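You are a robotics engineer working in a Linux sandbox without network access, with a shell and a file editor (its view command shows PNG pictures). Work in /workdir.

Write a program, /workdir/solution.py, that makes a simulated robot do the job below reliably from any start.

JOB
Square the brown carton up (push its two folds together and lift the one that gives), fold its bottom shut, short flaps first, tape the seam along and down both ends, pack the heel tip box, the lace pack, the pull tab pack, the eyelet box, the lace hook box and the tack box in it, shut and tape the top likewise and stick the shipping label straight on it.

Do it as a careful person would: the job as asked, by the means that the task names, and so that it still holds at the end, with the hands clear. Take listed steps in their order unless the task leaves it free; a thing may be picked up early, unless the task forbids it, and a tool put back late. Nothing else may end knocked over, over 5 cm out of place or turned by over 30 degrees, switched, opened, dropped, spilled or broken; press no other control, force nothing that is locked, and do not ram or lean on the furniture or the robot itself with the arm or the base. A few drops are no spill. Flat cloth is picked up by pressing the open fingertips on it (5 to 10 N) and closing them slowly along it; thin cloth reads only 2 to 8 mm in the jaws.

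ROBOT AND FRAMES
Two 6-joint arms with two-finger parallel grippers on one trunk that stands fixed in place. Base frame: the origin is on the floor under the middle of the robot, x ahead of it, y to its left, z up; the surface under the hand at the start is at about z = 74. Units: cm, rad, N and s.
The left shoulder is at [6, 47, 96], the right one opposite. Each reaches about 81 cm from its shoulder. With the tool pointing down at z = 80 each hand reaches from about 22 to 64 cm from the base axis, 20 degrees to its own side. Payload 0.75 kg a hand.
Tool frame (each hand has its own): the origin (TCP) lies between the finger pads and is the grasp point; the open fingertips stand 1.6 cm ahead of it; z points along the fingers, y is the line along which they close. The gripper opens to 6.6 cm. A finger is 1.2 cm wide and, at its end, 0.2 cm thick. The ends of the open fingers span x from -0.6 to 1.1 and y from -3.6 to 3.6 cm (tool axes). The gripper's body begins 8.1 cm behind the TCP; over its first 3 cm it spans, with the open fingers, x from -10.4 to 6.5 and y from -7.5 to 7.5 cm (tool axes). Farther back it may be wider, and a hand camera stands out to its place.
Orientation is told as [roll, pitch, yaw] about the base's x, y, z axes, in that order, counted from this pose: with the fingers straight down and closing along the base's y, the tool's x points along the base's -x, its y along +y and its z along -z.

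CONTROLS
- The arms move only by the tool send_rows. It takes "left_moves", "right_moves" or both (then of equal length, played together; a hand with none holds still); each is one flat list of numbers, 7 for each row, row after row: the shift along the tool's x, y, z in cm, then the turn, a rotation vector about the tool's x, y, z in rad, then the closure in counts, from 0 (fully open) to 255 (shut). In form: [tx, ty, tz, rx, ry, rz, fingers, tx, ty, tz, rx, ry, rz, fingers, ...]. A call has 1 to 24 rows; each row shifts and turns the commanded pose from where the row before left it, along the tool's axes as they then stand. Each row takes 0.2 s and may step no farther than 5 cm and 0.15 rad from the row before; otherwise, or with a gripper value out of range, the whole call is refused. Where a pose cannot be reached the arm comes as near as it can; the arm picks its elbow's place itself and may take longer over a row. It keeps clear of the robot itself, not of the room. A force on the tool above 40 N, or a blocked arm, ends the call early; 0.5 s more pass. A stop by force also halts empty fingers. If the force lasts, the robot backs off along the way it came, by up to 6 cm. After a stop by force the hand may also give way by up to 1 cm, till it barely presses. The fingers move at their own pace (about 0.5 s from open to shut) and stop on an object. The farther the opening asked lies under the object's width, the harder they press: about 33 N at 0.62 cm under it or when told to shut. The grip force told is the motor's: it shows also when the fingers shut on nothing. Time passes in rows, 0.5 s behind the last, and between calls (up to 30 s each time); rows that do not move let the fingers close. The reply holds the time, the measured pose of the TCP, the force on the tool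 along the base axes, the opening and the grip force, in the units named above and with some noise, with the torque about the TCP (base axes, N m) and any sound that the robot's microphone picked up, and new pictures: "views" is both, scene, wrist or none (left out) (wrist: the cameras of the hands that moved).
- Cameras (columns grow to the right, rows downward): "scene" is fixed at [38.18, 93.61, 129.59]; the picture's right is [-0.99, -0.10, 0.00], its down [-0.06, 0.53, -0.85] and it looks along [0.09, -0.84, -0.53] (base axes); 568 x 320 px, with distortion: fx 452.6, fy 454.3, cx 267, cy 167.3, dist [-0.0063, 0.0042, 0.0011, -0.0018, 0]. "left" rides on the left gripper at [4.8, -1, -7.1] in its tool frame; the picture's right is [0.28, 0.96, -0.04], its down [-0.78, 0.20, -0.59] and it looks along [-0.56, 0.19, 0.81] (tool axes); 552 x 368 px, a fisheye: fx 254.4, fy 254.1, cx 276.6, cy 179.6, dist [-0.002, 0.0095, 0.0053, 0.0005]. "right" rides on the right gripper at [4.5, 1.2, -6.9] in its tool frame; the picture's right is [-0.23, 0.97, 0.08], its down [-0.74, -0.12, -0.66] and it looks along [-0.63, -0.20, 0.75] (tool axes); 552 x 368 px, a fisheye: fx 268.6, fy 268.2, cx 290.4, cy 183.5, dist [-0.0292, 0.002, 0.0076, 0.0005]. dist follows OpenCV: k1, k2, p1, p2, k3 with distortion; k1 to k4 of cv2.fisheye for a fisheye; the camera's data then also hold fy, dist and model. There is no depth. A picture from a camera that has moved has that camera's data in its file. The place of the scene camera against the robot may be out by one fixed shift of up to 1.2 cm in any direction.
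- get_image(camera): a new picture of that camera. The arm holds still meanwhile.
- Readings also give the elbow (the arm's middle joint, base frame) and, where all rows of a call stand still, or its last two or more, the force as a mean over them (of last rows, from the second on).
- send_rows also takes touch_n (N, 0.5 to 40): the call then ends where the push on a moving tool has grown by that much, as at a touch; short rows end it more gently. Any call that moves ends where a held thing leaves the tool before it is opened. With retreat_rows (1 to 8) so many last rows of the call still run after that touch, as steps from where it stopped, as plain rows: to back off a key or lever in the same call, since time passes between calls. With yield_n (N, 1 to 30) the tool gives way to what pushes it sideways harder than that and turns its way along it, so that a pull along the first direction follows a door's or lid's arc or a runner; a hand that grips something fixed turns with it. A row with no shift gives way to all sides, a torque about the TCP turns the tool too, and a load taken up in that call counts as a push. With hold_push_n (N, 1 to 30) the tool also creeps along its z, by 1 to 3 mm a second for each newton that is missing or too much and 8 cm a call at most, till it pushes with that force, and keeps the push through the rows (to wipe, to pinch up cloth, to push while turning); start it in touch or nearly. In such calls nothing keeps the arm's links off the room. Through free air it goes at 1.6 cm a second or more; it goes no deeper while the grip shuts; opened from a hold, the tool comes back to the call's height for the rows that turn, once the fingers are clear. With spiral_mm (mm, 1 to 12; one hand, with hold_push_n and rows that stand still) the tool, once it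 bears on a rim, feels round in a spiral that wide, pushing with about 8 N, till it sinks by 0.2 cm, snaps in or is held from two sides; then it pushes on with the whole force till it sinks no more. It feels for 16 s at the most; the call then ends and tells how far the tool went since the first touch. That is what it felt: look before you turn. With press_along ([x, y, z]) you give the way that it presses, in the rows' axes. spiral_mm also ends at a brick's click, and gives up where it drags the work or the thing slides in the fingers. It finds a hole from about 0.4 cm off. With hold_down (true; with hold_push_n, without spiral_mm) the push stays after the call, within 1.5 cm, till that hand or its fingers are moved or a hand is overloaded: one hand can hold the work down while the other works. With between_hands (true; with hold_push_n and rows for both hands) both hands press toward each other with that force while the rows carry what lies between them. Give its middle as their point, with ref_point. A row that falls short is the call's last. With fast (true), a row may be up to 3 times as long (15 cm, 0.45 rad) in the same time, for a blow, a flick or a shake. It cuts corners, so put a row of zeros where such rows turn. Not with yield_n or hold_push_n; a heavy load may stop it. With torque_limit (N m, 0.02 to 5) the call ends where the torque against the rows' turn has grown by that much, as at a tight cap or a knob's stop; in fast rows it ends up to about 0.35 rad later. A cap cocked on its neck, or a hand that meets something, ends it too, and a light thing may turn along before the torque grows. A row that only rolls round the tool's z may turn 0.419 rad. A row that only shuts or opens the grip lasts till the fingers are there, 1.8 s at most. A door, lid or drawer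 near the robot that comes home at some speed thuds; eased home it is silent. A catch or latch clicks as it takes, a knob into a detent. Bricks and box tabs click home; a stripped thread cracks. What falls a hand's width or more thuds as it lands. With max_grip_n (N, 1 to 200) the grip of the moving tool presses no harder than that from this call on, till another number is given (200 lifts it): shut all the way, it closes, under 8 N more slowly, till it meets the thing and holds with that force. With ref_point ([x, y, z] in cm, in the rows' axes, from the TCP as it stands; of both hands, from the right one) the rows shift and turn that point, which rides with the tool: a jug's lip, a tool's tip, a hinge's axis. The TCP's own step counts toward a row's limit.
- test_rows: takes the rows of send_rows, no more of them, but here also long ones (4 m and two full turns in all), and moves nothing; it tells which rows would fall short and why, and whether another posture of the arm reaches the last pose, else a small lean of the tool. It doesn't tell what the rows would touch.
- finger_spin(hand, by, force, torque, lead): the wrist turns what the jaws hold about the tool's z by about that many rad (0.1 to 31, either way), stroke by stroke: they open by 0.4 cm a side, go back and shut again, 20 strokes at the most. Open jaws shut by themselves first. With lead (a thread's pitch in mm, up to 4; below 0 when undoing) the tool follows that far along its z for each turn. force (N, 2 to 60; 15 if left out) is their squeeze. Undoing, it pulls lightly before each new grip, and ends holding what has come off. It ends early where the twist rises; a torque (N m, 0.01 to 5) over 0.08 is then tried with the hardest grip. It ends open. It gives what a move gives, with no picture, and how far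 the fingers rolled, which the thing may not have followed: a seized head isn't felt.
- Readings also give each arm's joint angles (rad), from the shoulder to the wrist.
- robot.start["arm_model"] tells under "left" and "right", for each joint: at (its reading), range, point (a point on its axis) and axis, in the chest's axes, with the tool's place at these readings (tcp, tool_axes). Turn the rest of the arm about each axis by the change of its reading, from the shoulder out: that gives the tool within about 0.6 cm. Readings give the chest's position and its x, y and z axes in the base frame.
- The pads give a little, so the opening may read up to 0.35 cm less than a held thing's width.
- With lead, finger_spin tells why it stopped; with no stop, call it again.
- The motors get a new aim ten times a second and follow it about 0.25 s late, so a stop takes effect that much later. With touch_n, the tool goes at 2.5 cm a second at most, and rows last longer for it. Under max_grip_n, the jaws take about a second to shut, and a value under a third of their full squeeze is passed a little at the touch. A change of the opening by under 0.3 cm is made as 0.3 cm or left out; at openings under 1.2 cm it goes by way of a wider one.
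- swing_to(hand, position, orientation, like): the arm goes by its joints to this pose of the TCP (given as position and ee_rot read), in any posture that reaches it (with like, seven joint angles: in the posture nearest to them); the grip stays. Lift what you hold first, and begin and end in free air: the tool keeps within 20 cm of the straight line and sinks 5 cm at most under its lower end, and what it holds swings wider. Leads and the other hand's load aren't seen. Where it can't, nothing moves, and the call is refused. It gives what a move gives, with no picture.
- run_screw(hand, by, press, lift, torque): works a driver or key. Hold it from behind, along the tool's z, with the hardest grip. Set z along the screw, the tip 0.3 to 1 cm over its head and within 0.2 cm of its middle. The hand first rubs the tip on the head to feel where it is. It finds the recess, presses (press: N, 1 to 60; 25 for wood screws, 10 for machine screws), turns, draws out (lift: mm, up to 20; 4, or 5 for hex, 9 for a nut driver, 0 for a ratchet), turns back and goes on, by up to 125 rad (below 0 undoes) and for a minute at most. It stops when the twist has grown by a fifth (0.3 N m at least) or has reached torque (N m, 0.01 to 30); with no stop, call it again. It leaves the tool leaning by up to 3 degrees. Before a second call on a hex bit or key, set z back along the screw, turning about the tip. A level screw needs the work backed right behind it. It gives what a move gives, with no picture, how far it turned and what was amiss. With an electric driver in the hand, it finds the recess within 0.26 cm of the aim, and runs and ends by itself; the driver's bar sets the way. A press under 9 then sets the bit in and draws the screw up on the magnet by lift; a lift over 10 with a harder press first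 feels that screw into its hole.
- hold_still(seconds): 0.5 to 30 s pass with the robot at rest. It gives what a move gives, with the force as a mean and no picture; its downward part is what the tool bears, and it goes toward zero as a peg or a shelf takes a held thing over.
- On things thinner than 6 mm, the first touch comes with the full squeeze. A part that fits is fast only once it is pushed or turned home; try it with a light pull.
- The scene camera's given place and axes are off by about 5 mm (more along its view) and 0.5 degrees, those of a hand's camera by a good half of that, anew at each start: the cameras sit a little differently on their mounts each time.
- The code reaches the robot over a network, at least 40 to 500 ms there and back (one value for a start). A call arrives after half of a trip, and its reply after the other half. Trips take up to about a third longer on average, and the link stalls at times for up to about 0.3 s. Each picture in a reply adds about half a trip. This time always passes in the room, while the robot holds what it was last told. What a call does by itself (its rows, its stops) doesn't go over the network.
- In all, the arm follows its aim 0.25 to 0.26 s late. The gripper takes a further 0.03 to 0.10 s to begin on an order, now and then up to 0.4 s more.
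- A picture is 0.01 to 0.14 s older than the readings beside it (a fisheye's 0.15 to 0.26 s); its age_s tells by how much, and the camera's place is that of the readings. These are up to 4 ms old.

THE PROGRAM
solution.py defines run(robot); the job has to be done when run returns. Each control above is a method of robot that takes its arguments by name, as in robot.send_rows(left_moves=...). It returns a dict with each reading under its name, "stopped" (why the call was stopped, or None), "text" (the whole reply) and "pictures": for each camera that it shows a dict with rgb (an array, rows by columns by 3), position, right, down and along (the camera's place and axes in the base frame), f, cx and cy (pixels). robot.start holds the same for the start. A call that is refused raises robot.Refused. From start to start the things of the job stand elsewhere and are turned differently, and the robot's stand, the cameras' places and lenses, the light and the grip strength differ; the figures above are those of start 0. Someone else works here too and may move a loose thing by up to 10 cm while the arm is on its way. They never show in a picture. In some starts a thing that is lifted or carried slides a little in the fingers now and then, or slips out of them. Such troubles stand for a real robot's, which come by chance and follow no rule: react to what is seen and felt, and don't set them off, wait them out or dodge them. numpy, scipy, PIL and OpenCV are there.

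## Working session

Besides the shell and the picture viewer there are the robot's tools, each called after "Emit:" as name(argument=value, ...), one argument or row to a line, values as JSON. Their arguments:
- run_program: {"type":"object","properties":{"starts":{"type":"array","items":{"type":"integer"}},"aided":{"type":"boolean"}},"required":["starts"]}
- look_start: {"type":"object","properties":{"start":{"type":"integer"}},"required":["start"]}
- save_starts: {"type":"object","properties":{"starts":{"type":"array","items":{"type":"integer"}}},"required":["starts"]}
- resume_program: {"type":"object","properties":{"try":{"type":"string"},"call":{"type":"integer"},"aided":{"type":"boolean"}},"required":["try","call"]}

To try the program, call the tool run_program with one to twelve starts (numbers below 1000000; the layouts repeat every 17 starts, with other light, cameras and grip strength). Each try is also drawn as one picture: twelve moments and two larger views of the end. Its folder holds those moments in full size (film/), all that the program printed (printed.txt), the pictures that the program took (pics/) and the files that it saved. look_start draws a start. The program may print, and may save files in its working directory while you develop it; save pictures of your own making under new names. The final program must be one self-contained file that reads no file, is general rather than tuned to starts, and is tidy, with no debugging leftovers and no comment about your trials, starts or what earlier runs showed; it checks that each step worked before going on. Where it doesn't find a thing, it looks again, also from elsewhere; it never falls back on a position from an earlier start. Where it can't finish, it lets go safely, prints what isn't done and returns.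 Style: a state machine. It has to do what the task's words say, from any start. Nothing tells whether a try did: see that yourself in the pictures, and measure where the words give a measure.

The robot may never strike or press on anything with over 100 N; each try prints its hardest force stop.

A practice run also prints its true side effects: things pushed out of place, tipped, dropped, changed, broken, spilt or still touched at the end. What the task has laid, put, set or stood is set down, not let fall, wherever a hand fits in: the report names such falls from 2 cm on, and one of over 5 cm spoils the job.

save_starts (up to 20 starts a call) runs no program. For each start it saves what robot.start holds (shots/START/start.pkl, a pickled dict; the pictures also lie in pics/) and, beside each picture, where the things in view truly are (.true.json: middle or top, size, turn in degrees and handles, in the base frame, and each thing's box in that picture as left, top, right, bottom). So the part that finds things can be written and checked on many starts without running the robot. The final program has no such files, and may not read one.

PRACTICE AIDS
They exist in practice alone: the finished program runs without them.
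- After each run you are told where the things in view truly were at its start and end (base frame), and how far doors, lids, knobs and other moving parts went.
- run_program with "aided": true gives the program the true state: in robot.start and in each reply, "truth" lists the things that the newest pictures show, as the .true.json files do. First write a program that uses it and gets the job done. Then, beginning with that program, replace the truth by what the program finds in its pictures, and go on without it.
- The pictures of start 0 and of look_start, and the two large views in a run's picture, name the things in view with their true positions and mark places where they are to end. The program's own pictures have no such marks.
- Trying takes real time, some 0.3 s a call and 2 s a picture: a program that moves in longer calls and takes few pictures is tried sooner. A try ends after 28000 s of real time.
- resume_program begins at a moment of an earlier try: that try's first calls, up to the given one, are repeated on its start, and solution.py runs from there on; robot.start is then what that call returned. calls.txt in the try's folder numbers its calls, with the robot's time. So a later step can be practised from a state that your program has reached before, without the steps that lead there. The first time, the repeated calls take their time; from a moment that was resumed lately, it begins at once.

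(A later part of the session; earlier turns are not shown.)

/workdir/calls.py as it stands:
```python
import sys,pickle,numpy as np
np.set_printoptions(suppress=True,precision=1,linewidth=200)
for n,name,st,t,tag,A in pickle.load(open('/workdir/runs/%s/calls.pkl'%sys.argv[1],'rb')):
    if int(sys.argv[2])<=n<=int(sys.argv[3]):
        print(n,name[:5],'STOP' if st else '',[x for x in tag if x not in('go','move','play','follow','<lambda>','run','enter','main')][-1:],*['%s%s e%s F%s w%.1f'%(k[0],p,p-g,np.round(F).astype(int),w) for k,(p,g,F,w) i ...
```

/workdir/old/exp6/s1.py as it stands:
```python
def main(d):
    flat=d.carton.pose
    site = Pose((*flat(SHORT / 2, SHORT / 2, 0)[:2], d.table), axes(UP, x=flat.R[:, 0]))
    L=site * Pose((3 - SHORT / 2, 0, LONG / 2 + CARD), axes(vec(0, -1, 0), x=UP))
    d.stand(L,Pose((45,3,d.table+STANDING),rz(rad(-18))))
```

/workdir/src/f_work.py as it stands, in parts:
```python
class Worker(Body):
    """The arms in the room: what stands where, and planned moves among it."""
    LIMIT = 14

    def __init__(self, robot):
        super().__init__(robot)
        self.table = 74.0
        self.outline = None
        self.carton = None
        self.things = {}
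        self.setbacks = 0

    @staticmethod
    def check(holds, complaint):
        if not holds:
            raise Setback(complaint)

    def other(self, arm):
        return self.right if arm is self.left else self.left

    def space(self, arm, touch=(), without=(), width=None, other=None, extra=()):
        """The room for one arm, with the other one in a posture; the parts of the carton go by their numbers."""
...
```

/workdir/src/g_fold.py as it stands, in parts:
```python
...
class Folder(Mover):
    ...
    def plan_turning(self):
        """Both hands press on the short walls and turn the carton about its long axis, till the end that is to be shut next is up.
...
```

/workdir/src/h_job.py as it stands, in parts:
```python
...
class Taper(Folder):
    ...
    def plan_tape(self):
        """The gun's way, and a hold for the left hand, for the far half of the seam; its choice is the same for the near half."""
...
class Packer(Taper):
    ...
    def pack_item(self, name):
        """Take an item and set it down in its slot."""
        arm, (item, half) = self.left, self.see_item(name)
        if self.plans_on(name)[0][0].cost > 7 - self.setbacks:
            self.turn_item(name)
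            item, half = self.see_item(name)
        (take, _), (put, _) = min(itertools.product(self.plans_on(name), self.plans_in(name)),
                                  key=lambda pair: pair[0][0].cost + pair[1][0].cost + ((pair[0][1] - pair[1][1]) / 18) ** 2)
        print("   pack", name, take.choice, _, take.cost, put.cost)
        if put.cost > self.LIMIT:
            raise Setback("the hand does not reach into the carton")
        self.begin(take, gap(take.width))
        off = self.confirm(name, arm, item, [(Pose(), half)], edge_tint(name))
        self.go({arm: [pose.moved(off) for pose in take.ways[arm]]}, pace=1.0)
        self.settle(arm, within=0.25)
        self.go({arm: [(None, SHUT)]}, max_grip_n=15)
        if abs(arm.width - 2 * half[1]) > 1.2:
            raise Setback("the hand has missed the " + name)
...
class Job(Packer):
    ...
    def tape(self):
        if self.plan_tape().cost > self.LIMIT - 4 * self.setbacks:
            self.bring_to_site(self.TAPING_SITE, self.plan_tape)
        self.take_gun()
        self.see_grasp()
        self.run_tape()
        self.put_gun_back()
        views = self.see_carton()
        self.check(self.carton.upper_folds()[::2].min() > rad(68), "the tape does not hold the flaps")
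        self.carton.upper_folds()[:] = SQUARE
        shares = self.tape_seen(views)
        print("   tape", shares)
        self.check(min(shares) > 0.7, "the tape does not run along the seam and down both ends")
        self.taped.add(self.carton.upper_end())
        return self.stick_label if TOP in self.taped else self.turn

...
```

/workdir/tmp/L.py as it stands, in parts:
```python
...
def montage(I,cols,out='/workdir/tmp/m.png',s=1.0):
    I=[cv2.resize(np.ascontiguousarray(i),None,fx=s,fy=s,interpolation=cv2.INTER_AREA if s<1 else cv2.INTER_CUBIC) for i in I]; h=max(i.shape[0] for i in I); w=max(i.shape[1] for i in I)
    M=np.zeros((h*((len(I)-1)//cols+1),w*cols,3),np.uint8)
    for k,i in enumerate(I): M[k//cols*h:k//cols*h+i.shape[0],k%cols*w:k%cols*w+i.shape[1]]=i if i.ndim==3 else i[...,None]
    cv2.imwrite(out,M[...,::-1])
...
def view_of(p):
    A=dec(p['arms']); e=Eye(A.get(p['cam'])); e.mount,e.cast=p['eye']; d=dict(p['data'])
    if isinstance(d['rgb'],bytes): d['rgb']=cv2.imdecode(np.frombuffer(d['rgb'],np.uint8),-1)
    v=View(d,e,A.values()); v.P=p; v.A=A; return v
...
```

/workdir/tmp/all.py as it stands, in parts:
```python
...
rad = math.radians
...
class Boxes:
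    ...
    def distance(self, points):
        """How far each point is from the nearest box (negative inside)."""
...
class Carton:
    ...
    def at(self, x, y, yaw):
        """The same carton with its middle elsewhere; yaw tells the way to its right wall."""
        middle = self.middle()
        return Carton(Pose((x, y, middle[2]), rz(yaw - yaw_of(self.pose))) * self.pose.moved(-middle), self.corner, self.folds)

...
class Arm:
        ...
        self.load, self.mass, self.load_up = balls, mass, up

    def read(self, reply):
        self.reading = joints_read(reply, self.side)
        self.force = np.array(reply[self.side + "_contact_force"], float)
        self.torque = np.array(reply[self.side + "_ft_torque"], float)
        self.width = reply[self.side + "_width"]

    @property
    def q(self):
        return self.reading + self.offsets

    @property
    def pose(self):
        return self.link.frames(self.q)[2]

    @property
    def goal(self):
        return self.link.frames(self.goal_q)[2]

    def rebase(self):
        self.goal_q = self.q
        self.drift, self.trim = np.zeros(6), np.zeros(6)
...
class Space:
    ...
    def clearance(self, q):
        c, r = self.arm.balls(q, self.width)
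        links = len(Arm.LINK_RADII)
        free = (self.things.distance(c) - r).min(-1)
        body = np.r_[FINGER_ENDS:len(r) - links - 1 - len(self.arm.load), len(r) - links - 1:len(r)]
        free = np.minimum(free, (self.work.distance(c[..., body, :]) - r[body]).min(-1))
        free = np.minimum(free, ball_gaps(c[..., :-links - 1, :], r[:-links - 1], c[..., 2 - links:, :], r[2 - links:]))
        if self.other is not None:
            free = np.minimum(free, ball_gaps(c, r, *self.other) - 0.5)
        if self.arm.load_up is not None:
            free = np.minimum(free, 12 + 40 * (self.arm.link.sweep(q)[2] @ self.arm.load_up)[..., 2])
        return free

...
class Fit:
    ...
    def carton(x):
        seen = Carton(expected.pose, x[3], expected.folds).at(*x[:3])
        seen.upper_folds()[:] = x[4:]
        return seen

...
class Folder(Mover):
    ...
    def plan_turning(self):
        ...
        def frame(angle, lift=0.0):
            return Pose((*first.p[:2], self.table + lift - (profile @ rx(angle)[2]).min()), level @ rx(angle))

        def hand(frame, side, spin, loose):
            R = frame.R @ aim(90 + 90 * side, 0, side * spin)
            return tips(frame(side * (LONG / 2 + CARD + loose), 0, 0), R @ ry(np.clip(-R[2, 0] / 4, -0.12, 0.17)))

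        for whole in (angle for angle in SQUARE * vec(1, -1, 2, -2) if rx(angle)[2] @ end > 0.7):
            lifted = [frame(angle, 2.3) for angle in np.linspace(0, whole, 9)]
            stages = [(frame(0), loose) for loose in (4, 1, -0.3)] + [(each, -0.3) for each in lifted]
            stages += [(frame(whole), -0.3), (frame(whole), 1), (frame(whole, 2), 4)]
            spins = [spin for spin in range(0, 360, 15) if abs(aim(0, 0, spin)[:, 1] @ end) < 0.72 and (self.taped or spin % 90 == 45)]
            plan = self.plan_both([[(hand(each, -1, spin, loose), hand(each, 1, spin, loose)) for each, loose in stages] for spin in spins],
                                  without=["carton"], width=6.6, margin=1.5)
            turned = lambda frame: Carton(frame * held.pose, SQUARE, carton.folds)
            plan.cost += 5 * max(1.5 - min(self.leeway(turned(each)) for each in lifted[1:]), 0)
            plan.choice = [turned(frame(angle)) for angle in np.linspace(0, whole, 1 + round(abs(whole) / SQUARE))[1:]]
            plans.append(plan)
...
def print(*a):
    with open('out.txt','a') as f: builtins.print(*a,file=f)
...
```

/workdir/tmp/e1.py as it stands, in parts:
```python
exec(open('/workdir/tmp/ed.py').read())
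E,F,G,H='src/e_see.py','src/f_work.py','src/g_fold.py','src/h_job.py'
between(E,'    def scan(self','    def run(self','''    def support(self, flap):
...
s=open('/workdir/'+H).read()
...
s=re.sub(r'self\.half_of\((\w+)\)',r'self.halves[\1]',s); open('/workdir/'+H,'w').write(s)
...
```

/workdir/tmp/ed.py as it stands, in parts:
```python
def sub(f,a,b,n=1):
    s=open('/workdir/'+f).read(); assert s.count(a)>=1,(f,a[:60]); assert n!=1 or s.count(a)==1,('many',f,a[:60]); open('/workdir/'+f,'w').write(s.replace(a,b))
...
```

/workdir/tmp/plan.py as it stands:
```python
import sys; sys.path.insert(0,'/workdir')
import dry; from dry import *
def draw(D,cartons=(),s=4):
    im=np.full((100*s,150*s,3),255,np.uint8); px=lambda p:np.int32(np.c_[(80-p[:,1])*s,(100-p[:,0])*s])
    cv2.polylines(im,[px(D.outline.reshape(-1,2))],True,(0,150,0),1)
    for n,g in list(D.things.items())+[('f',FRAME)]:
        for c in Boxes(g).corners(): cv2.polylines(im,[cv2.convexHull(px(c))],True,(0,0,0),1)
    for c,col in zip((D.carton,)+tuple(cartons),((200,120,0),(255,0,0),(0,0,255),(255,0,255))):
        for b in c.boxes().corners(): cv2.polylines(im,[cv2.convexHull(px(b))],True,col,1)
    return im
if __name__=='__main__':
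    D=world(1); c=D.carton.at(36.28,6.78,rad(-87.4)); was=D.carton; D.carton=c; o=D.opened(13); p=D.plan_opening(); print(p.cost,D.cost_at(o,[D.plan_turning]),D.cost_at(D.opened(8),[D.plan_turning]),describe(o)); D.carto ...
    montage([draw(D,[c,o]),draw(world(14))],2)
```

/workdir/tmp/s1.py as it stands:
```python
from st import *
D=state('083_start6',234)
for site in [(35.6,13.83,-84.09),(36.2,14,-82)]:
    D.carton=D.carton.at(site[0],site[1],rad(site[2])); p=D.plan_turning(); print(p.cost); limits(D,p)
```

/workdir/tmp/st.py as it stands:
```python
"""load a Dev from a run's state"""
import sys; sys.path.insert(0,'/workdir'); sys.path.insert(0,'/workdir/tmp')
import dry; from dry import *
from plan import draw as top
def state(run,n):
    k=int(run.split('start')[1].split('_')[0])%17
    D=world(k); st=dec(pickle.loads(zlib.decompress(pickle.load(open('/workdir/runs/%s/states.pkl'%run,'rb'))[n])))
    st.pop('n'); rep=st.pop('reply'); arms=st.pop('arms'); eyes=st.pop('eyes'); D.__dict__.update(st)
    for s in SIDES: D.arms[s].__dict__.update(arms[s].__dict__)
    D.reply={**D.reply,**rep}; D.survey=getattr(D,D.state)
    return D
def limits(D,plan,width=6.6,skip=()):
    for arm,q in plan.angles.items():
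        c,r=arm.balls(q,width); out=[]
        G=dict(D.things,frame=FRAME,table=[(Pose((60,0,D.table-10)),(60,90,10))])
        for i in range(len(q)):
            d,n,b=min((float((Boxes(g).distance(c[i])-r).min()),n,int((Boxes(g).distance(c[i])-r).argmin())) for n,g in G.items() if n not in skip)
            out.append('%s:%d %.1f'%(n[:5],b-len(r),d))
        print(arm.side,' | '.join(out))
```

```bash
cd /workdir && cat tmp/ed.py dryall.sh && python3 - <<'EOF'
import sys; sys.path.insert(0,'tmp')
from ed import *
sub('d_plan',"free = (self.things.distance(c) - r).min(-1)","free = (self.things.distance(c[..., :-1, :]) - r[:-1]).min(-1)")
sub('g_fold',"stages = [(frame(0), loose) for loose in (4, 1, -0.3)] + [(each, -0.3) for each in lifted]","stages = [(frame(0, 2), 4), (frame(0), 1), (frame(0), -0.3)] + [(each, -0.3) for each in lifted]")
EOF
python3 tmp/s1.py; grep -B12 -A6 "begin turn_over cost 1[034]" runs/083_start10/out.txt runs/083_start2/out.txt runs/083_start1/out.txt runs/083_start6/out.txt| grep -v "TXT\|share\|confirm" | cut -c1-150
```

```text
def sub(f,a,b,n=1):
    s=open('/workdir/'+f).read(); assert s.count(a)>=1,(f,a[:60]); assert n!=1 or s.count(a)==1,('many',f,a[:60]); open('/workdir/'+f,'w').write(s.replace(a,b))
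def between(f,a,b,new):
    s=open('/workdir/'+f).read(); i=s.index(a); j=s.index(b,i) if b else len(s); open('/workdir/'+f,'w').write(s[:i]+new+s[j:])
#!/bin/bash
cd /workdir; python3 dry.py 0 1 2 3 4 5 6 7 8 > tmp/dry_a.txt 2>&1 & python3 dry.py 9 10 11 12 13 14 15 16 > tmp/dry_b.txt 2>&1; wait; cat tmp/dry_a.txt tmp/dry_b.txt | grep -E "####|!!|finish|Error|cost ([4-9]|[0-9][0-9])\." | cut -c1-160
4.737647046818273
left heel :-14 1.6 | tack :-14 1.2 | tack :-14 1.0 | tack :-14 2.6 | tack :-14 3.2 | heel :-14 3.6 | tack :-14 3.0 | tack :-14 1.4 | tack :-23 2.3 | tack :-17 2.9 | frame:-1 3.3 | frame:-1 3.0 | tack :-17 0.9 | tack :-29 0.8 | tack :-33 2.3
right gun:-14 0.2 | frame:-1 1.1 | frame:-1 1.0 | frame:-1 1.5 | frame:-1 2.3 | frame:-1 2.5 | frame:-1 2.1 | gun:-14 0.9 | frame:-1 1.1 | frame:-1 1.0 | frame:-1 0.9 | frame:-1 0.6 | frame:-1 0.1 | frame:-1 0.3 | frame:-1 1.1
17.38857048038735
left board:-14 1.8 | tack :-14 1.5 | tack :-14 1.3 | tack :-14 2.8 | tack :-14 3.3 | heel :-14 3.6 | heel :-14 3.0 | tack :-14 1.3 | tack :-23 2.3 | tack :-17 2.9 | frame:-1 3.3 | frame:-1 3.0 | tack :-17 0.8 | tack :-29 0.7 | tack :-33 2.3
right gun:-14 -0.4 | frame:-1 0.9 | frame:-1 0.7 | frame:-1 1.2 | frame:-1 2.0 | frame:-1 2.2 | frame:-1 1.8 | gun:-14 0.6 | frame:-1 0.8 | frame:-1 0.7 | frame:-1 0.6 | frame:-1 0.4 | frame:-1 -0.1 | frame:-1 0.1 | frame:-1 0.9
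runs/083_start10/out.txt-       meant (44.8 -10.4 88.1) yaw -38.4 up -1.00 corner 88.5 [90 90 90 90]
runs/083_start10/out.txt-       seen  (46.8 -11.4 88.1) yaw -34.8 up -1.00 corner 88.2 [ 94  96 104  94]
runs/083_start10/out.txt-       TRUE  (46.7 -11.2 88.1) yaw -34.7 up -1.00 corner 88.3 [90 90 90 90]
runs/083_start10/out.txt-   tape [1.0, 1.0, 1.0]
runs/083_start10/out.txt-== turn #216 t554 real961 cpu76
runs/083_start10/out.txt-   site 201 17.038376845744697
runs/083_start10/out.txt-   shift to [ 38.73  -0.1  -71.93]
runs/083_start10/out.txt-   #216 begin shift cost 0.2 choice 6 ['l', 'r']
runs/083_start10/out.txt-       seen  (39.1 0.1 88.1) yaw -70.1 up -1.00 corner 88.1 [90 90 89 90]
runs/083_start10/out.txt:   #226 begin turn_over cost 14.2 choice [<<run_path>.Carton  ['l', 'r']
runs/083_start10/out.txt-!! #226 turn the hands have no room to work [('turn', 2084), ('turn_over', 1594), ('begin', 2222), ('begin', 1112)]
runs/083_start10/out.txt-   #226 at l tip[ 31.6  12.7 110.2] e[ 0.03 -0.02 -0.01] F[11. -8.  4.] w6.59
runs/083_start10/out.txt-   #226 at r tip[ 29.4 -18.6 104.6] e[ 0.04 -0.   -0.1 ] F[ 6.  3. -3.] w6.59
runs/083_start10/out.txt-       seen  (39.1 0.1 88.1) yaw -70.1 up -1.00 corner 88.1 [91 90 89 90]
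runs/083_start10/out.txt-== turn #234 t598 real1019 cpu92
runs/083_start10/out.txt-   site 201 12.438191815747764
runs/083_start10/out.txt:   #234 begin turn_over cost 13.4 choice [<<run_path>.Carton  ['l', 'r']
runs/083_start10/out.txt-   pressed [(22, np.float64(0.6)), (11, np.float64(1.1))]
runs/083_start10/out.txt-       seen  (39.9 0.1 79.8) yaw -71.6 up 1.00 corner 89.3 [ 3 -2 -1 -1]
runs/083_start10/out.txt-== pack #247 t648 real1083 cpu110
runs/083_start10/out.txt-   site 112 6.017015850550373
--
runs/083_start2/out.txt-   #205 begin put_gun_back cost 0.3 choice 0 ['r']
runs/083_start2/out.txt-       seen  (42.2 -9.6 87.9) yaw -27.7 up -1.00 corner 87.9 [87 93 86 92]
runs/083_start2/out.txt-   tape [0.8333333333333334, 1.0, 1.0]
runs/083_start2/out.txt-== turn #218 t589 real951 cpu60
runs/083_start2/out.txt-   site 97 4.402173751386801
runs/083_start2/out.txt-   shift to [ 36.57   3.82 -85.32]
runs/083_start2/out.txt-   #218 begin shift cost 0.7 choice 4 ['l', 'r']
runs/083_start2/out.txt-       seen  (37.1 4.1 87.9) yaw -82.6 up -1.00 corner 87.7 [90 90 90 90]
runs/083_start2/out.txt:   #229 begin turn_over cost 10.9 choice [<<run_path>.Carton  ['l', 'r']
runs/083_start2/out.txt-   pressed [(21, np.float64(0.5)), (18, np.float64(0.7))]
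runs/083_start2/out.txt-       seen  (37.5 4.2 79.5) yaw -83.0 up 1.00 corner 88.4 [ 1  2 -1 -1]
runs/083_start2/out.txt-== pack #242 t664 real1041 cpu71
runs/083_start2/out.txt-   site 7 0.9653686935327406
--
runs/083_start1/out.txt-   astray right [ 0.11 -0.16 -0.31 -0.06 -0.29 -0.54]
runs/083_start1/out.txt-       seen  (39.6 -0.0 88.5) yaw -24.8 up -1.00 corner 87.7 [ 87 103  87  99]
runs/083_start1/out.txt-       TRUE  (39.5 0.2 88.5) yaw -24.5 up -1.00 corner 88.0 [90 90 90 90]
runs/083_start1/out.txt-   tape [1.0, 1.0, 0.8333333333333334]
runs/083_start1/out.txt-== turn #215 t515 real907 cpu69
runs/083_start1/out.txt-   site 201 15.721127325031885
runs/083_start1/out.txt-   shift to [ 34.15   2.26 -89.45]
runs/083_start1/out.txt-   #215 begin shift cost 0.9 choice 4 ['l', 'r']
runs/083_start1/out.txt-       seen  (34.6 2.2 88.5) yaw -86.7 up -1.00 corner 88.0 [90 90 90 90]
runs/083_start1/out.txt:   #226 begin turn_over cost 10.6 choice [<<run_path>.Carton  ['l', 'r']
runs/083_start1/out.txt-   pressed [(19, np.float64(0.6)), (18, np.float64(0.7))]
runs/083_start1/out.txt-       seen  (35.0 2.1 80.1) yaw -87.5 up 1.00 corner 89.1 [ 1  1 -1 -1]
runs/083_start1/out.txt-== pack #239 t587 real996 cpu85
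runs/083_start1/out.txt-   site 8 0.7515217575318971Traceback (most recent call last):
  File "<stdin>", line 3, in <module>
  File "/workdir/tmp/ed.py", line 2, in sub
    s=open('/workdir/'+f).read(); assert s.count(a)>=1,(f,a[:60]); assert n!=1 or s.count(a)==1,('many',f,a[:60]); open('/workdir/'+f,'w').write(s.replace(a,b))
      ~~~~^^^^^^^^^^^^^^^
FileNotFoundError: [Errno 2] No such file or directory: '/workdir/d_plan'
```

```bash
cd /workdir && python3 - <<'EOF'
import sys; sys.path.insert(0,'tmp')
from ed import *
sub('src/d_plan.py',"free = (self.things.distance(c) - r).min(-1)","free = (self.things.distance(c[..., :-1, :]) - r[:-1]).min(-1)")
sub('src/g_fold.py',"stages = [(frame(0), loose) for loose in (4, 1, -0.3)] + [(each, -0.3) for each in lifted]","stages = [(frame(0, 2), 4), (frame(0), 1), (frame(0), -0.3)] + [(each, -0.3) for each in lifted]")
EOF
cat > tmp/s1.py <<'EOF'
from st import *
I=[]
for run,n,sites in [('083_start6',234,[(35.6,13.83,-84.09),(36.2,14,-82)]),('083_start10',216,[(39.1,.1,-70.1)]),('083_start2',218,[(37.1,4.1,-82.6)]),('083_start1',215,[(34.6,2.2,-86.7)])]:
  D=state(run,n); print(run)
  for site in sites:
    D.carton=D.carton.at(site[0],site[1],rad(site[2])); p=D.plan_turning(); print(p.cost); limits(D,p,skip=['frame'])
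  I.append(top(D))
montage(I,2)
EOF
python3 tmp/s1.py; head -30 tmp/a.txt
```

```text
083_start6
2.6525469244803928
left heel :-14 2.6 | tack :-14 1.2 | tack :-14 1.0 | tack :-14 2.6 | tack :-14 3.2 | heel :-14 3.6 | tack :-14 3.0 | tack :-14 1.4 | tack :-23 2.3 | tack :-17 2.9 | tack :-17 3.4 | tack :-17 3.1 | tack :-17 0.9 | tack :-29 0.8 | tack :-33 2.3
right gun:-14 0.8 | table:-14 2.5 | table:-14 2.5 | gun:-14 4.5 | gun:-14 4.9 | gun:-14 4.1 | gun:-14 2.8 | gun:-14 0.9 | gun:-10 3.4 | gun:-10 4.1 | gun:-10 4.5 | gun:-10 3.0 | gun:-10 0.7 | gun:-10 0.6 | gun:-22 1.7
4.64879842616365
left heel :-14 3.0 | tack :-14 1.5 | tack :-14 1.3 | tack :-14 2.8 | tack :-14 3.3 | heel :-14 3.6 | heel :-14 3.0 | tack :-14 1.3 | tack :-23 2.3 | tack :-17 2.9 | tack :-17 3.4 | tack :-17 3.0 | tack :-17 0.8 | tack :-29 0.7 | tack :-33 2.3
right gun:-14 0.2 | table:-14 2.5 | table:-14 2.5 | gun:-14 4.2 | gun:-14 4.3 | gun:-14 3.6 | gun:-14 2.4 | gun:-14 0.6 | gun:-10 3.4 | gun:-10 4.2 | gun:-10 4.6 | gun:-10 3.1 | gun:-10 0.8 | gun:-10 0.7 | gun:-22 1.3
083_start10
16.454852360796174
left lace :-14 2.7 | board:-14 2.1 | eyele:-14 1.5 | eyele:-14 2.8 | eyele:-28 6.3 | eyele:-28 5.4 | eyele:-22 3.5 | eyele:-22 1.7 | eyele:-16 4.4 | eyele:-16 4.6 | eyele:-16 3.8 | eyele:-33 2.0 | eyele:-29 -0.3 | eyele:-33 -0.4 | eyele:-33 1.6
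right gun:-14 1.5 | table:-14 2.5 | table:-14 2.5 | gun:-14 4.7 | gun:-14 7.9 | gun:-10 7.4 | gun:-10 5.2 | gun:-10 2.8 | gun:-10 6.4 | gun:-10 7.3 | gun:-10 6.1 | gun:-10 2.9 | gun:-10 0.6 | gun:-10 0.6 | gun:-10 2.6
083_start2
8.134662624097716
left heel :-14 1.3 | pull :-14 -0.1 | pull :-14 -0.1 | pull :-14 2.2 | heel :-14 2.7 | heel :-14 3.0 | heel :-14 2.3 | heel :-14 0.6 | heel :-23 2.3 | heel :-17 2.3 | heel :-17 3.1 | heel :-17 3.0 | heel :-17 1.4 | heel :-17 0.5 | heel :-29 1.6
right gun:-14 3.8 | table:-14 2.5 | table:-14 2.5 | table:-14 4.8 | table:-14 6.5 | table:-14 7.0 | gun:-14 5.7 | table:-28 4.4 | gun:-10 5.1 | gun:-10 4.7 | gun:-10 4.8 | gun:-10 3.5 | gun:-10 1.6 | gun:-10 1.2 | gun:-10 2.7
083_start1
5.68474320175989
left tack :-14 1.9 | tack :-14 1.4 | tack :-14 2.4 | tack :-14 3.9 | tack :-28 7.2 | tack :-22 7.1 | tack :-22 7.1 | tack :-16 5.5 | tack :-16 6.6 | tack :-16 7.3 | tack :-16 7.3 | tack :-10 4.1 | tack :-10 1.8 | tack :-10 2.1 | tack :-18 3.1
right gun:-14 2.4 | gun:-14 3.0 | gun:-17 2.8 | gun:-23 4.4 | gun:-17 6.1 | gun:-17 7.8 | gun:-16 6.9 | gun:-10 5.1 | gun:-16 7.5 | gun:-30 7.7 | gun:-22 4.6 | gun:-28 1.3 | gun:-28 0.8 | gun:-28 1.2 | gun:-22 0.1
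```

View /workdir/tmp/m.png

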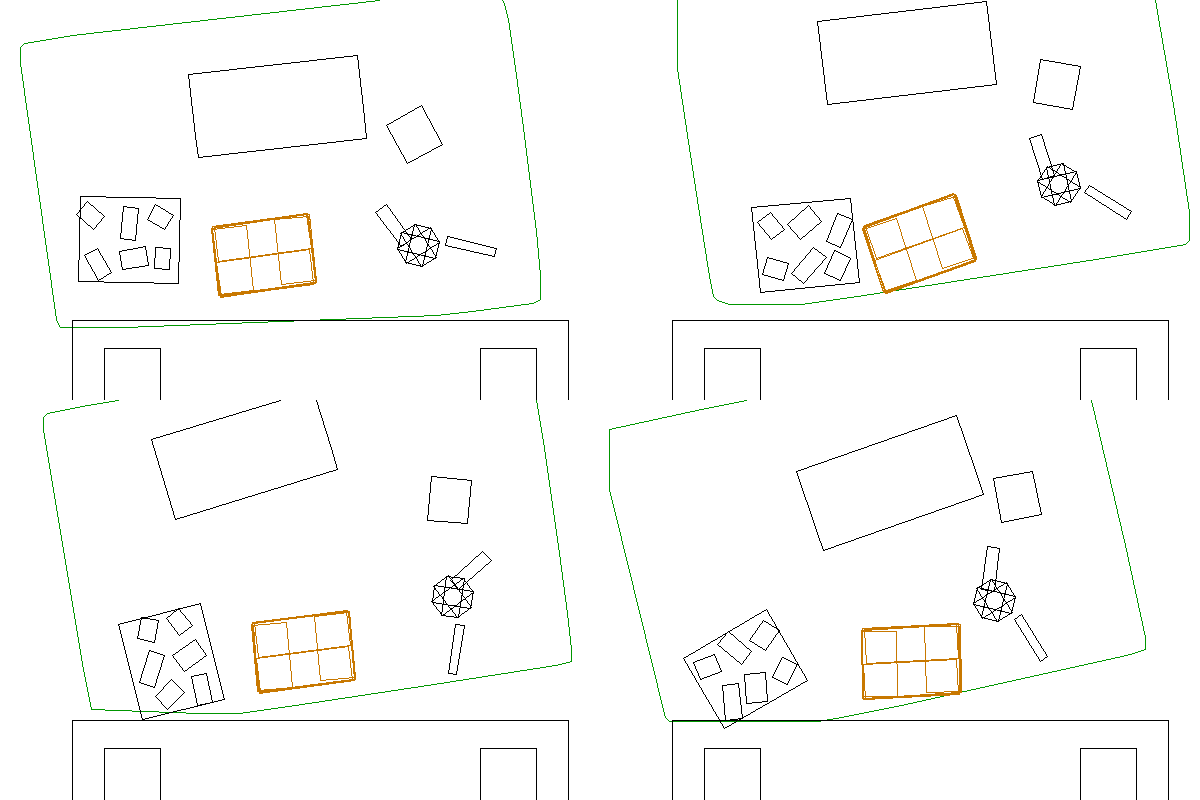

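```bash
cd /workdir && python3 - <<'EOF'
import sys,re; sys.path.insert(0,'tmp')
from ed import *
sub('src/f_work.py','''    LIMIT = 14

''','''
''')
sub('src/f_work.py','''    @staticmethod
    def check(''','''    @property
    def limit(self):
        """The highest cost of a plan that is carried out; after setbacks a tighter one will do."""
        return 14 + 4 * self.setbacks

    @staticmethod
    def check(''')
sub('src/h_job.py','if self.plan_tape().cost > self.LIMIT - 4 * self.setbacks:','if self.plan_tape().cost > 14 - 4 * self.setbacks:')
for f in ('f_work','g_fold','h_job'):
    sub('src/%s.py'%f,'self.LIMIT','self.limit',9)
EOF
grep -n "TXT\|astray\|==\|!!" runs/083_start1/out.txt | grep -v "sound\|heard" | cut -c1-170; python3 calls.py 083_start1 82 90;  cat tmp/a.txt
```

```text
1:== survey #0 t0 real0 cpu0
3:== take_stock #55 t114 real121 cpu3
14:== square_up #61 t125 real138 cpu8
27:   TXT 86 stopped in row 4 (left hand): the force on the tool passed its limit at 47 N
30:== stand #97 t206 real249 cpu21
36:== shut_short_flaps #110 t232 real295 cpu25
47:== shut_long_flaps #131 t292 real414 cpu40
58:== tape #153 t364 real604 cpu64
85:   TXT 202 right hand out of reach, approached as far as the arm can: row 7 (row 7: the arm can't take that pose from this posture; short by 0.8 cm and
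86:   astray right [ 0.11 -0.16 -0.31 -0.06 -0.29 -0.54]
91:== turn #215 t515 real907 cpu69
103:== pack #239 t587 real996 cpu85
114:   TXT 260 stopped in row 1 (left hand): the force on the tool passed its limit at 50 N
115:   TXT 262 stopped in row 1 (left hand): the force on the tool passed its limit at 45 N
116:   TXT 264 stopped in row 1 (left hand): the force on the tool passed its limit at 45 N
117:!! #266 pack the hand has missed the heel tip box [('pack', 2094), ('pack_item', 1876)]
122:== pack #274 t649 real1068 cpu97
139:== pack #297 t693 real1121 cpu104
150:== pack #316 t727 real1158 cpu107
156:!! #320 pack the pull tab pack is no longer where it was [('pack', 2094), ('pack_item', 1871), ('confirm', 1252)]
161:== pack #328 t746 real1177 cpu110
173:!! #338 pack the pull tab pack is no longer where it was [('pack', 2094), ('pack_item', 1871), ('confirm', 1252)]
178:== pack #346 t773 real1210 cpu117
195:== pack #369 t816 real1257 cpu124
206:== pack #385 t848 real1287 cpu127
212:!! #391 pack the hand has missed the lace hook box [('pack', 2094), ('pack_item', 1876)]
217:== pack #399 t874 real1311 cpu131
234:== pack #421 t919 real1365 cpu139
245:== shut_short_flaps #441 t954 real1404 cpu142
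256:== shut_long_flaps #465 t1042 real1545 cpu178
260:   TXT 470 stopped in row 20 (right hand): the force on the tool passed its limit at 40 N
261:   astray left [ 0.01 -0.04  0.02 -0.05 -0.03  0.11]
273:   TXT 498 stopped in row 14 (right hand): the force on the tool passed its limit at 40 N
274:   TXT 501 stopped in row 4 (right hand): the force on the tool passed its limit at 40 N
275:   TXT 504 stopped in row 4 (right hand): the force on the tool passed its limit at 40 N
276:!! #506 shut_long_flaps stopped in row 4 (right hand): the force on the tool passed its limit at 40 N (t [('shut_long_flaps', 2058), ('fold_long', 1539), ('follow', 1
282:== shut_long_flaps #514 t1145 real1688 cpu200
303:== tape #565 t1282 real1881 cpu232
337:== stick_label #623 t1418 real2112 cpu237
358:== finish #679 t1508 real2234 cpu241
82 send_  ['settle'] l[36.1 27.3 75.3] e[-0.1 -0.1 -0. ] F[-8  3  6] w6.6 r[ 37.8 -11.3  77. ] e[ 0.1 -0.   0.1] F[ 9  9 -7] w6.6
83 send_  ['settle'] l[36.1 27.3 75.3] e[-0.1 -0.1 -0. ] F[-8  3  6] w6.6 r[ 37.7 -11.4  77. ] e[-0.  -0.1  0. ] F[12 10 -7] w6.6
84 send_  ['lift_fold'] l[36.4 27.8 75.3] e[ 0.2  0.4 -0.1] F[-7 10 11] w6.6 r[38.2 -9.8 78.3] e[ 0.6 -2.1 -1.1] F[ -2 -19 -10] w6.6
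85 send_  ['lift_fold'] l[36.5 27.8 75.3] e[0.3 0.4 0.2] F[ 4  7 14] w6.6 r[38.3 -6.9 86.1] e[ 0.7 -1.   0.3] F[  0 -11  -5] w6.6
86 send_ STOP ['open_up'] l[36.5 26.5 75.4] e[-0.1 12.1 -0.1] F[ 1 -3 -1] w6.6 r[38.  -7.  88.3] e[ 0.5 -1.9 -3.8] F[3 0 6] w6.6
87 swing  ['open_up'] l[36.4 26.5 75.4] e[-0.  0. -0.] F[-2  0 -1] w6.6 r[38.  -7.  88.2] e[ 0.5 -1.8 -3.9] F[ 2 -1  6] w6.6
88 swing  ['open_up'] l[36.4 26.5 75.4] e[-0.  0. -0.] F[-3  1  0] w6.6 r[38.1 -7.1 88.2] e[ 0.  -0.1 -0. ] F[-1 -1 -2] w6.6
89 send_  ['open_up'] l[36.9 14.9 75.7] e[0.3 0.5 0.2] F[ 1  9 12] w6.6 r[37.8 -4.8 93.5] e[0.2 0.3 1.4] F[ -8 -11  11] w6.5
90 send_  ['open_up'] l[35.8 36.3 95. ] e[ 0.  -0.1 -0.1] F[ 1 -1 -9] w6.6 r[37.7 -4.6 93.4] e[0.2 0.5 1.3] F[-8 -8  8] w6.5
```

```bash
cd /workdir && sed -n 245,302p runs/083_start1/out.txt | cut -c1-170; python3 calls.py 083_start1 466 475;  python3 calls.py 083_start1 494 507 r; cat > tmp/s1.py <<'EOF'
from st import *
P=pickle.load(open('/workdir/runs/083_start1/pics.pkl','rb'))
print([(p['n'],p['cam']) for p in P if 460<p['n']<515])
montage([view_of(p).rgb for p in P if p['n'] in (467,468,469,497,496,513) and p['cam']=='scene']+[top(state('083_start1',514))[50:370,:568]],2)
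EOF
python3 tmp/s1.py; ps aux | grep i4 | head -3
```

```text
== shut_short_flaps #441 t954 real1404 cpu142
   site 47 2.6453699543190603
   shift to [ 35.99   6.67 -79.03]
   #442 begin shift cost 0.2 choice 105 ['l']
   confirm carton 0.8106508875739645 159
   carton share 0.73
       seen  (36.3 7.4 80.1) yaw -77.3 up 1.00 corner 89.3 [ 0  2 -2  0]
   #455 begin fold_short cost 0.6 choice 9 ['l', 'r']
   confirm carton 0.7183098591549296 132
   carton share 0.85
       seen  (36.4 7.4 80.1) yaw -77.7 up 1.00 corner 88.4 [ 2 68 -2 72]
== shut_long_flaps #465 t1042 real1545 cpu178
   site 1 -0.13568351296561565
   #465 begin tuck cost 0.9 choice 2 ['l', 'r']
   confirm carton 0.8638132295719845 247
   TXT 470 stopped in row 20 (right hand): the force on the tool passed its limit at 40 N
   astray left [ 0.01 -0.04  0.02 -0.05 -0.03  0.11]
   carton share 0.84
       meant (36.4 7.4 80.1) yaw -77.7 up 1.00 corner 88.4 [ 2 87 52 87]
       seen  (40.1 7.2 80.1) yaw -63.9 up 1.00 corner 89.9 [ 1 67  3 71]
   site 51 3.4395168327126733
   shift to [ 39.7    0.06 -25.62]
   #483 begin shift cost 0.3 choice 32 ['l']
   confirm carton 0.819672131147541 173
   carton share 0.80
       seen  (39.4 -0.0 80.1) yaw -27.9 up 1.00 corner 90.2 [ 0 68  6 75]
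   #495 begin fold_long cost 0.9 choice 32 ['l', 'r']
   confirm carton 0.7007299270072993 127
   TXT 498 stopped in row 14 (right hand): the force on the tool passed its limit at 40 N
   TXT 501 stopped in row 4 (right hand): the force on the tool passed its limit at 40 N
   TXT 504 stopped in row 4 (right hand): the force on the tool passed its limit at 40 N
!! #506 shut_long_flaps stopped in row 4 (right hand): the force on the tool passed its limit at 40 N (t [('shut_long_flaps', 2058), ('fold_long', 1539), ('follow', 1120)
   #506 at l tip[47.4  9.8 89.7] e[0.14 0.15 0.01] F[-8.  5. -3.] w1.51
   #506 at r tip[37.2 -5.6 88.9] e[-0.01 -0.04 -0.04] F[-0.  1. -2.] w1.46
   carton share 0.86
       meant (39.4 -0.0 80.1) yaw -27.9 up 1.00 corner 90.2 [ 0 68  6 75]
       seen  (41.6 2.9 80.1) yaw -26.9 up 1.00 corner 90.2 [ 2 68  6 74]
== shut_long_flaps #514 t1145 real1688 cpu200
   site 9 1.0573819516567444
   shift to [ 36.06   9.08 -87.5 ]
   #515 begin shift cost 0.3 choice 20 ['l']
   confirm carton 0.7861635220125787 149
   carton share 0.84
       seen  (36.4 8.8 80.1) yaw -84.4 up 1.00 corner 90.1 [ 2 68  4 72]
   #528 begin tuck cost 0.6 choice 2 ['l', 'r']
   confirm carton 0.8130841121495327 204
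   carton share 0.86
       seen  (36.2 8.8 80.1) yaw -80.6 up 1.00 corner 89.5 [ 2 86 50 86]
   site 52 3.4894335503881733
   shift to [ 39.7    0.06 -25.62]
   #542 begin shift cost 0.3 choice 32 ['l']
   confirm carton 0.8493975903614458 156
   carton share 0.77
       seen  (39.3 -0.1 80.1) yaw -28.4 up 1.00 corner 90.7 [ 1 86 50 89]
   #554 begin fold_long cost 1.0 choice 32 ['l', 'r']
   confirm carton 0.7941176470588235 160
   carton share 0.86
       seen  (39.4 0.2 80.1) yaw -28.1 up 1.00 corner 90.3 [51 86 51 88]
466 send_  ['arrives'] l[ 28.8  19.2 102.9] e[-0.2  0.1  0.1] F[10 -7  3] w6.6 r[25.3 -2.4 91.5] e[ 0.1 -0.2  0.3] F[1 3 5] w0.0
467 send_  ['arrives'] l[39.9  8.2 96.6] e[-0.1 -0.   0.2] F[-13  17  -6] w6.6 r[25.3 -2.4 91.4] e[ 0.1 -0.2  0.2] F[0 2 4] w0.0
469 send_  ['tuck'] l[40.   8.3 84.5] e[-0.   0.1  1.1] F[ 0  2 13] w5.8 r[25.3 -2.4 91.4] e[ 0.1 -0.2  0.2] F[1 1 5] w0.0
470 send_ STOP ['tuck'] l[42.3  9.8 84.2] e[2.3 1.6 0.8] F[0 4 2] w5.8 r[31.5  1.7 86.5] e[-3.6  1.7  2.5] F[ 4 19 -4] w0.0
471 swing  ['tuck'] l[42.3  9.8 84.2] e[2.3 1.6 0.8] F[-1  4  2] w5.8 r[31.5  1.7 86.5] e[ 0. -0.  0.] F[1 6 0] w0.0
472 send_  ['tuck'] l[43.  10.4 84.3] e[2.9 2.2 0.9] F[8 2 1] w5.8 r[32.8  1.9 86.5] e[-2.3  1.9  2.4] F[-18   0  28] w0.0
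473 hold_  ['shut_long_flaps'] l[43.  10.3 84.3] e[3.  2.1 0.9] F[8 2 2] w5.8 r[32.8  1.9 86.4] e[-2.3  1.9  2.4] F[-18   0  26] w0.0
474 send_  ['tuck'] l[41.5  9.7 98.4] e[1.5 1.5 2. ] F[ 1  1 -7] w6.6 r[34.1  1.5 86.4] e[-1.1  1.5  2.3] F[-9  1 20] w0.1
475 send_  ['tuck'] l[41.4  9.7 98.4] e[1.4 1.5 2. ] F[ 0  0 -7] w6.6 r[30.  -1.3 92.8] e[-0.  -0.1  0.3] F[ 4 16 -4] w0.0
496 send_  ['arrives'] r[ 33.2 -11.5  90.9] e[-0.1 -0.  -0. ] F[2 1 5] w1.5
498 send_ STOP ['fold_long'] r[36.8 -6.3 89.7] e[-1.2 -3.6  5.8] F[ 7  6 -1] w1.5
499 swing  ['fold_long'] r[36.7 -6.3 89.6] e[-1.3 -3.6  5.7] F[ 8  7 -2] w1.5
500 swing  ['fold_long'] r[36.7 -6.2 89.7] e[0. 0. 0.] F[6 4 0] w1.5
501 send_ STOP ['fold_long'] r[37.1 -5.9 89.4] e[-0.9 -3.2  5.5] F[6 6 0] w1.4
502 swing  [] r[37.1 -5.9 89.4] e[-0.9 -3.2  5.5] F[6 6 1] w1.5
503 swing  [] r[37.1 -5.9 89.4] e[-0. -0. -0.] F[ 0 -1 -2] w1.5
504 send_ STOP [] r[37.3 -5.5 89. ] e[-0.8 -2.8  5.1] F[7 6 0] w1.5
505 swing  [] r[37.2 -5.5 88.9] e[-0.8 -2.8  5. ] F[6 7 0] w1.5
506 swing  [] r[37.2 -5.6 88.9] e[-0. -0. -0.] F[ 0  1 -2] w1.5
507 send_  ['let_go'] r[37.2 -5.6 88.9] e[-0. -0. -0.] F[ 0  1 -3] w1.5
[(463, 'left'), (464, 'right'), (465, 'scene'), (468, 'scene'), (480, 'left'), (481, 'right'), (482, 'scene'), (485, 'scene'), (493, 'left'), (494, 'right'), (495, 'scene'), (497, 'scene'), (512, 'left'), (513, 'right'), (514, 'scene')]
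agent    14367  0.0  0.0   4320  2640 ?        S    23:41   0:00 grep i4
```

View /workdir/tmp/m.png

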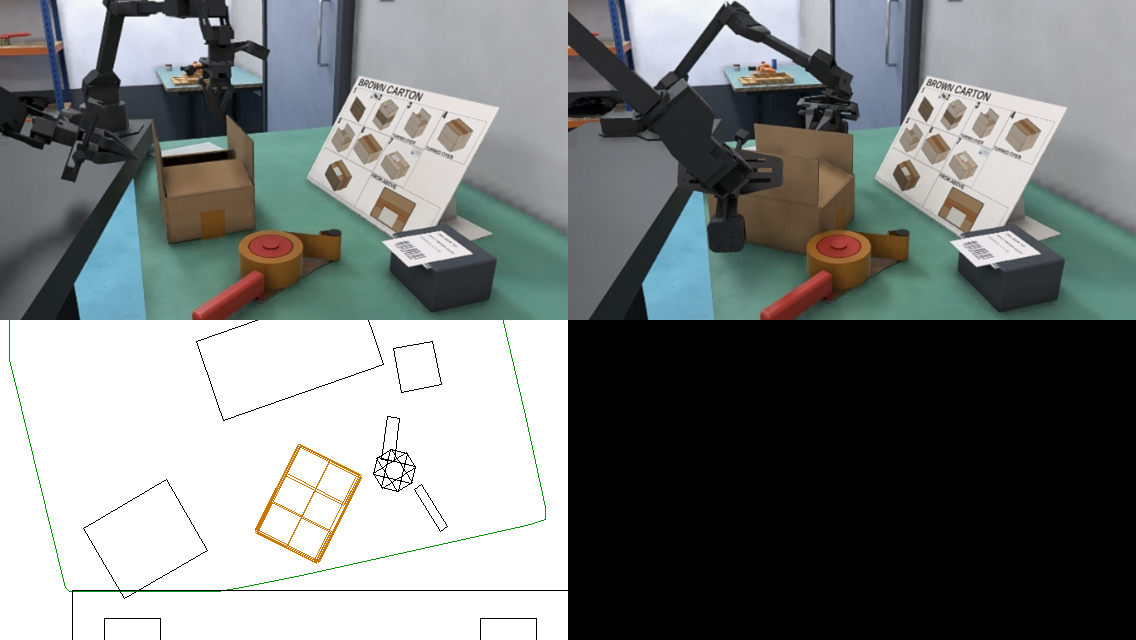

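```bash
cd /workdir && kill 13984; cat > tmp/s2.py <<'EOF'
import pickle,glob,numpy as np
np.set_printoptions(suppress=True,precision=1)
for d in sorted(glob.glob('runs/08[23]_*')):
    try: C=pickle.load(open(d+'/calls.pkl','rb'))
    except: continue
    K=[c for c in C if 'tuck' in c[4] and 'arrives' not in c[4] and c[1]=='send_rows']
    prev=-9
    for i,c in enumerate(K):
        if c[0]>prev+8:
            h='left' if c[5]['left'][3]>3 else 'right'; o='right' if h=='left' else 'left'; a=c[5][h]; b=K[i+1][5]
            print(d[5:],c[0],h[0],'e',a[0]-a[1],'F',np.round(a[2]),'w',a[3],'| then e',b[h][0]-b[h][1],b[h][3],'push e',b[o][0]-b[o][1],np.round(b[o][2]),K[i+1][2] and 'STOP')
        prev=c[0]
EOF
python3 tmp/s2.py; grep -A4 "begin tuck" runs/083_*/out.txt | grep seen | cut -c1-130
```

```text
083_start1 469 l e [-0.   0.1  1.1] F [ 0.  2. 13.] w 5.77 | then e [2.3 1.6 0.8] 5.77 push e [-3.6  1.7  2.5] [ 4. 19. -4.] STOP
083_start1 532 l e [ 0.2 -0.   0.7] F [ 0.  1. 11.] w 5.78 | then e [ 0.4  0.2 -0.4] 5.75 push e [-0.2  0.9  1.2] [-1.  6. 12.] None
083_start10 400 r e [-0.1 -0.   0.2] F [2. 0. 6.] w 5.81 | then e [ 0.1 -0.1 -0.1] 5.81 push e [-0.2 -0.4  1.2] [-1. -2. 11.] None
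083_start11 370 l e [ 0.  -0.3  0.4] F [ 3. -2.  8.] w 5.9 | then e [ 0.4 -0.1 -0. ] 5.9 push e [-0.1  0.8  1.3] [-1.  3. 11.] None
083_start13 404 l e [-0.1 -0.1  0.5] F [ 1. -1.  9.] w 5.81 | then e [ 0.1 -0.1  0. ] 5.77 push e [-0.4  0.6  1.2] [-1.  5. 12.] None
083_start14 646 l e [0.1 0.1 0.7] F [ 2. -1. 11.] w 5.83 | then e [0.4 0.1 0. ] 5.82 push e [-0.   0.6  1.2] [-2.  3. 12.] None
083_start15 406 r e [-0.3 -0.   0.5] F [ 2.  1. 10.] w 5.83 | then e [-0.1 -0.1 -0.4] 5.81 push e [ 0.  -0.4  1.1] [-0. -6. 14.] None
083_start16 346 l e [0.2 0.1 0.7] F [-0. -2. 11.] w 5.81 | then e [ 0.4  0.2 -0.2] 5.7 push e [0.  0.7 1.3] [ 2. 10. 12.] None
083_start2 378 l e [ 0.2 -0.   0.2] F [ 3. -3.  6.] w 5.88 | then e [ 0.3 -0.  -0. ] 5.9 push e [0.1 0.7 1.2] [ 0.  6. 11.] None
083_start8 401 l e [ 0.1 -0.   0.6] F [ 0.  2. 11.] w 5.77 | then e [ 0.4  0.1 -0.2] 5.74 push e [0.4 0.8 1.3] [ 0.  6. 12.] None
083_start9 416 r e [0.1 0.2 0.1] F [3. 5. 6.] w 5.88 | then e [ 0.5  0.1 -0.1] 5.89 push e [ 0.1 -0.8  1.4] [-1. -8. 17.] None
runs/083_start1/out.txt-       seen  (36.2 8.8 80.1) yaw -80.6 up 1.00 corner 89.5 [ 2 86 50 86]
runs/083_start10/out.txt-       seen  (40.3 -12.3 79.8) yaw -85.6 up 1.00 corner 88.5 [ 1 90 55 86]
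runs/083_start11/out.txt-       seen  (38.7 6.0 78.5) yaw -71.1 up 1.00 corner 88.1 [ 0 87 51 85]
runs/083_start13/out.txt-       seen  (38.3 12.8 79.4) yaw -89.2 up 1.00 corner 88.4 [-1 87 52 86]
runs/083_start14/out.txt-       seen  (39.4 11.3 80.8) yaw -93.8 up 1.00 corner 88.0 [ 0 87 52 87]
runs/083_start15/out.txt-       seen  (35.8 -8.2 80.4) yaw -83.4 up 1.00 corner 87.7 [ 1 87 52 87]
runs/083_start16/out.txt-       seen  (35.9 6.0 78.9) yaw -79.8 up 1.00 corner 89.6 [ 1 86 48 86]
runs/083_start2/out.txt-       seen  (36.5 8.7 79.5) yaw -86.7 up 1.00 corner 87.7 [ 0 87 51 85]
runs/083_start8/out.txt-       seen  (36.3 9.0 80.2) yaw -86.0 up 1.00 corner 88.6 [ 0 88 50 85]
runs/083_start9/out.txt-       seen  (35.8 -8.0 80.4) yaw -83.0 up 1.00 corner 88.2 [ 0 87 51 85]bash: kill: (13984) - No such process
```

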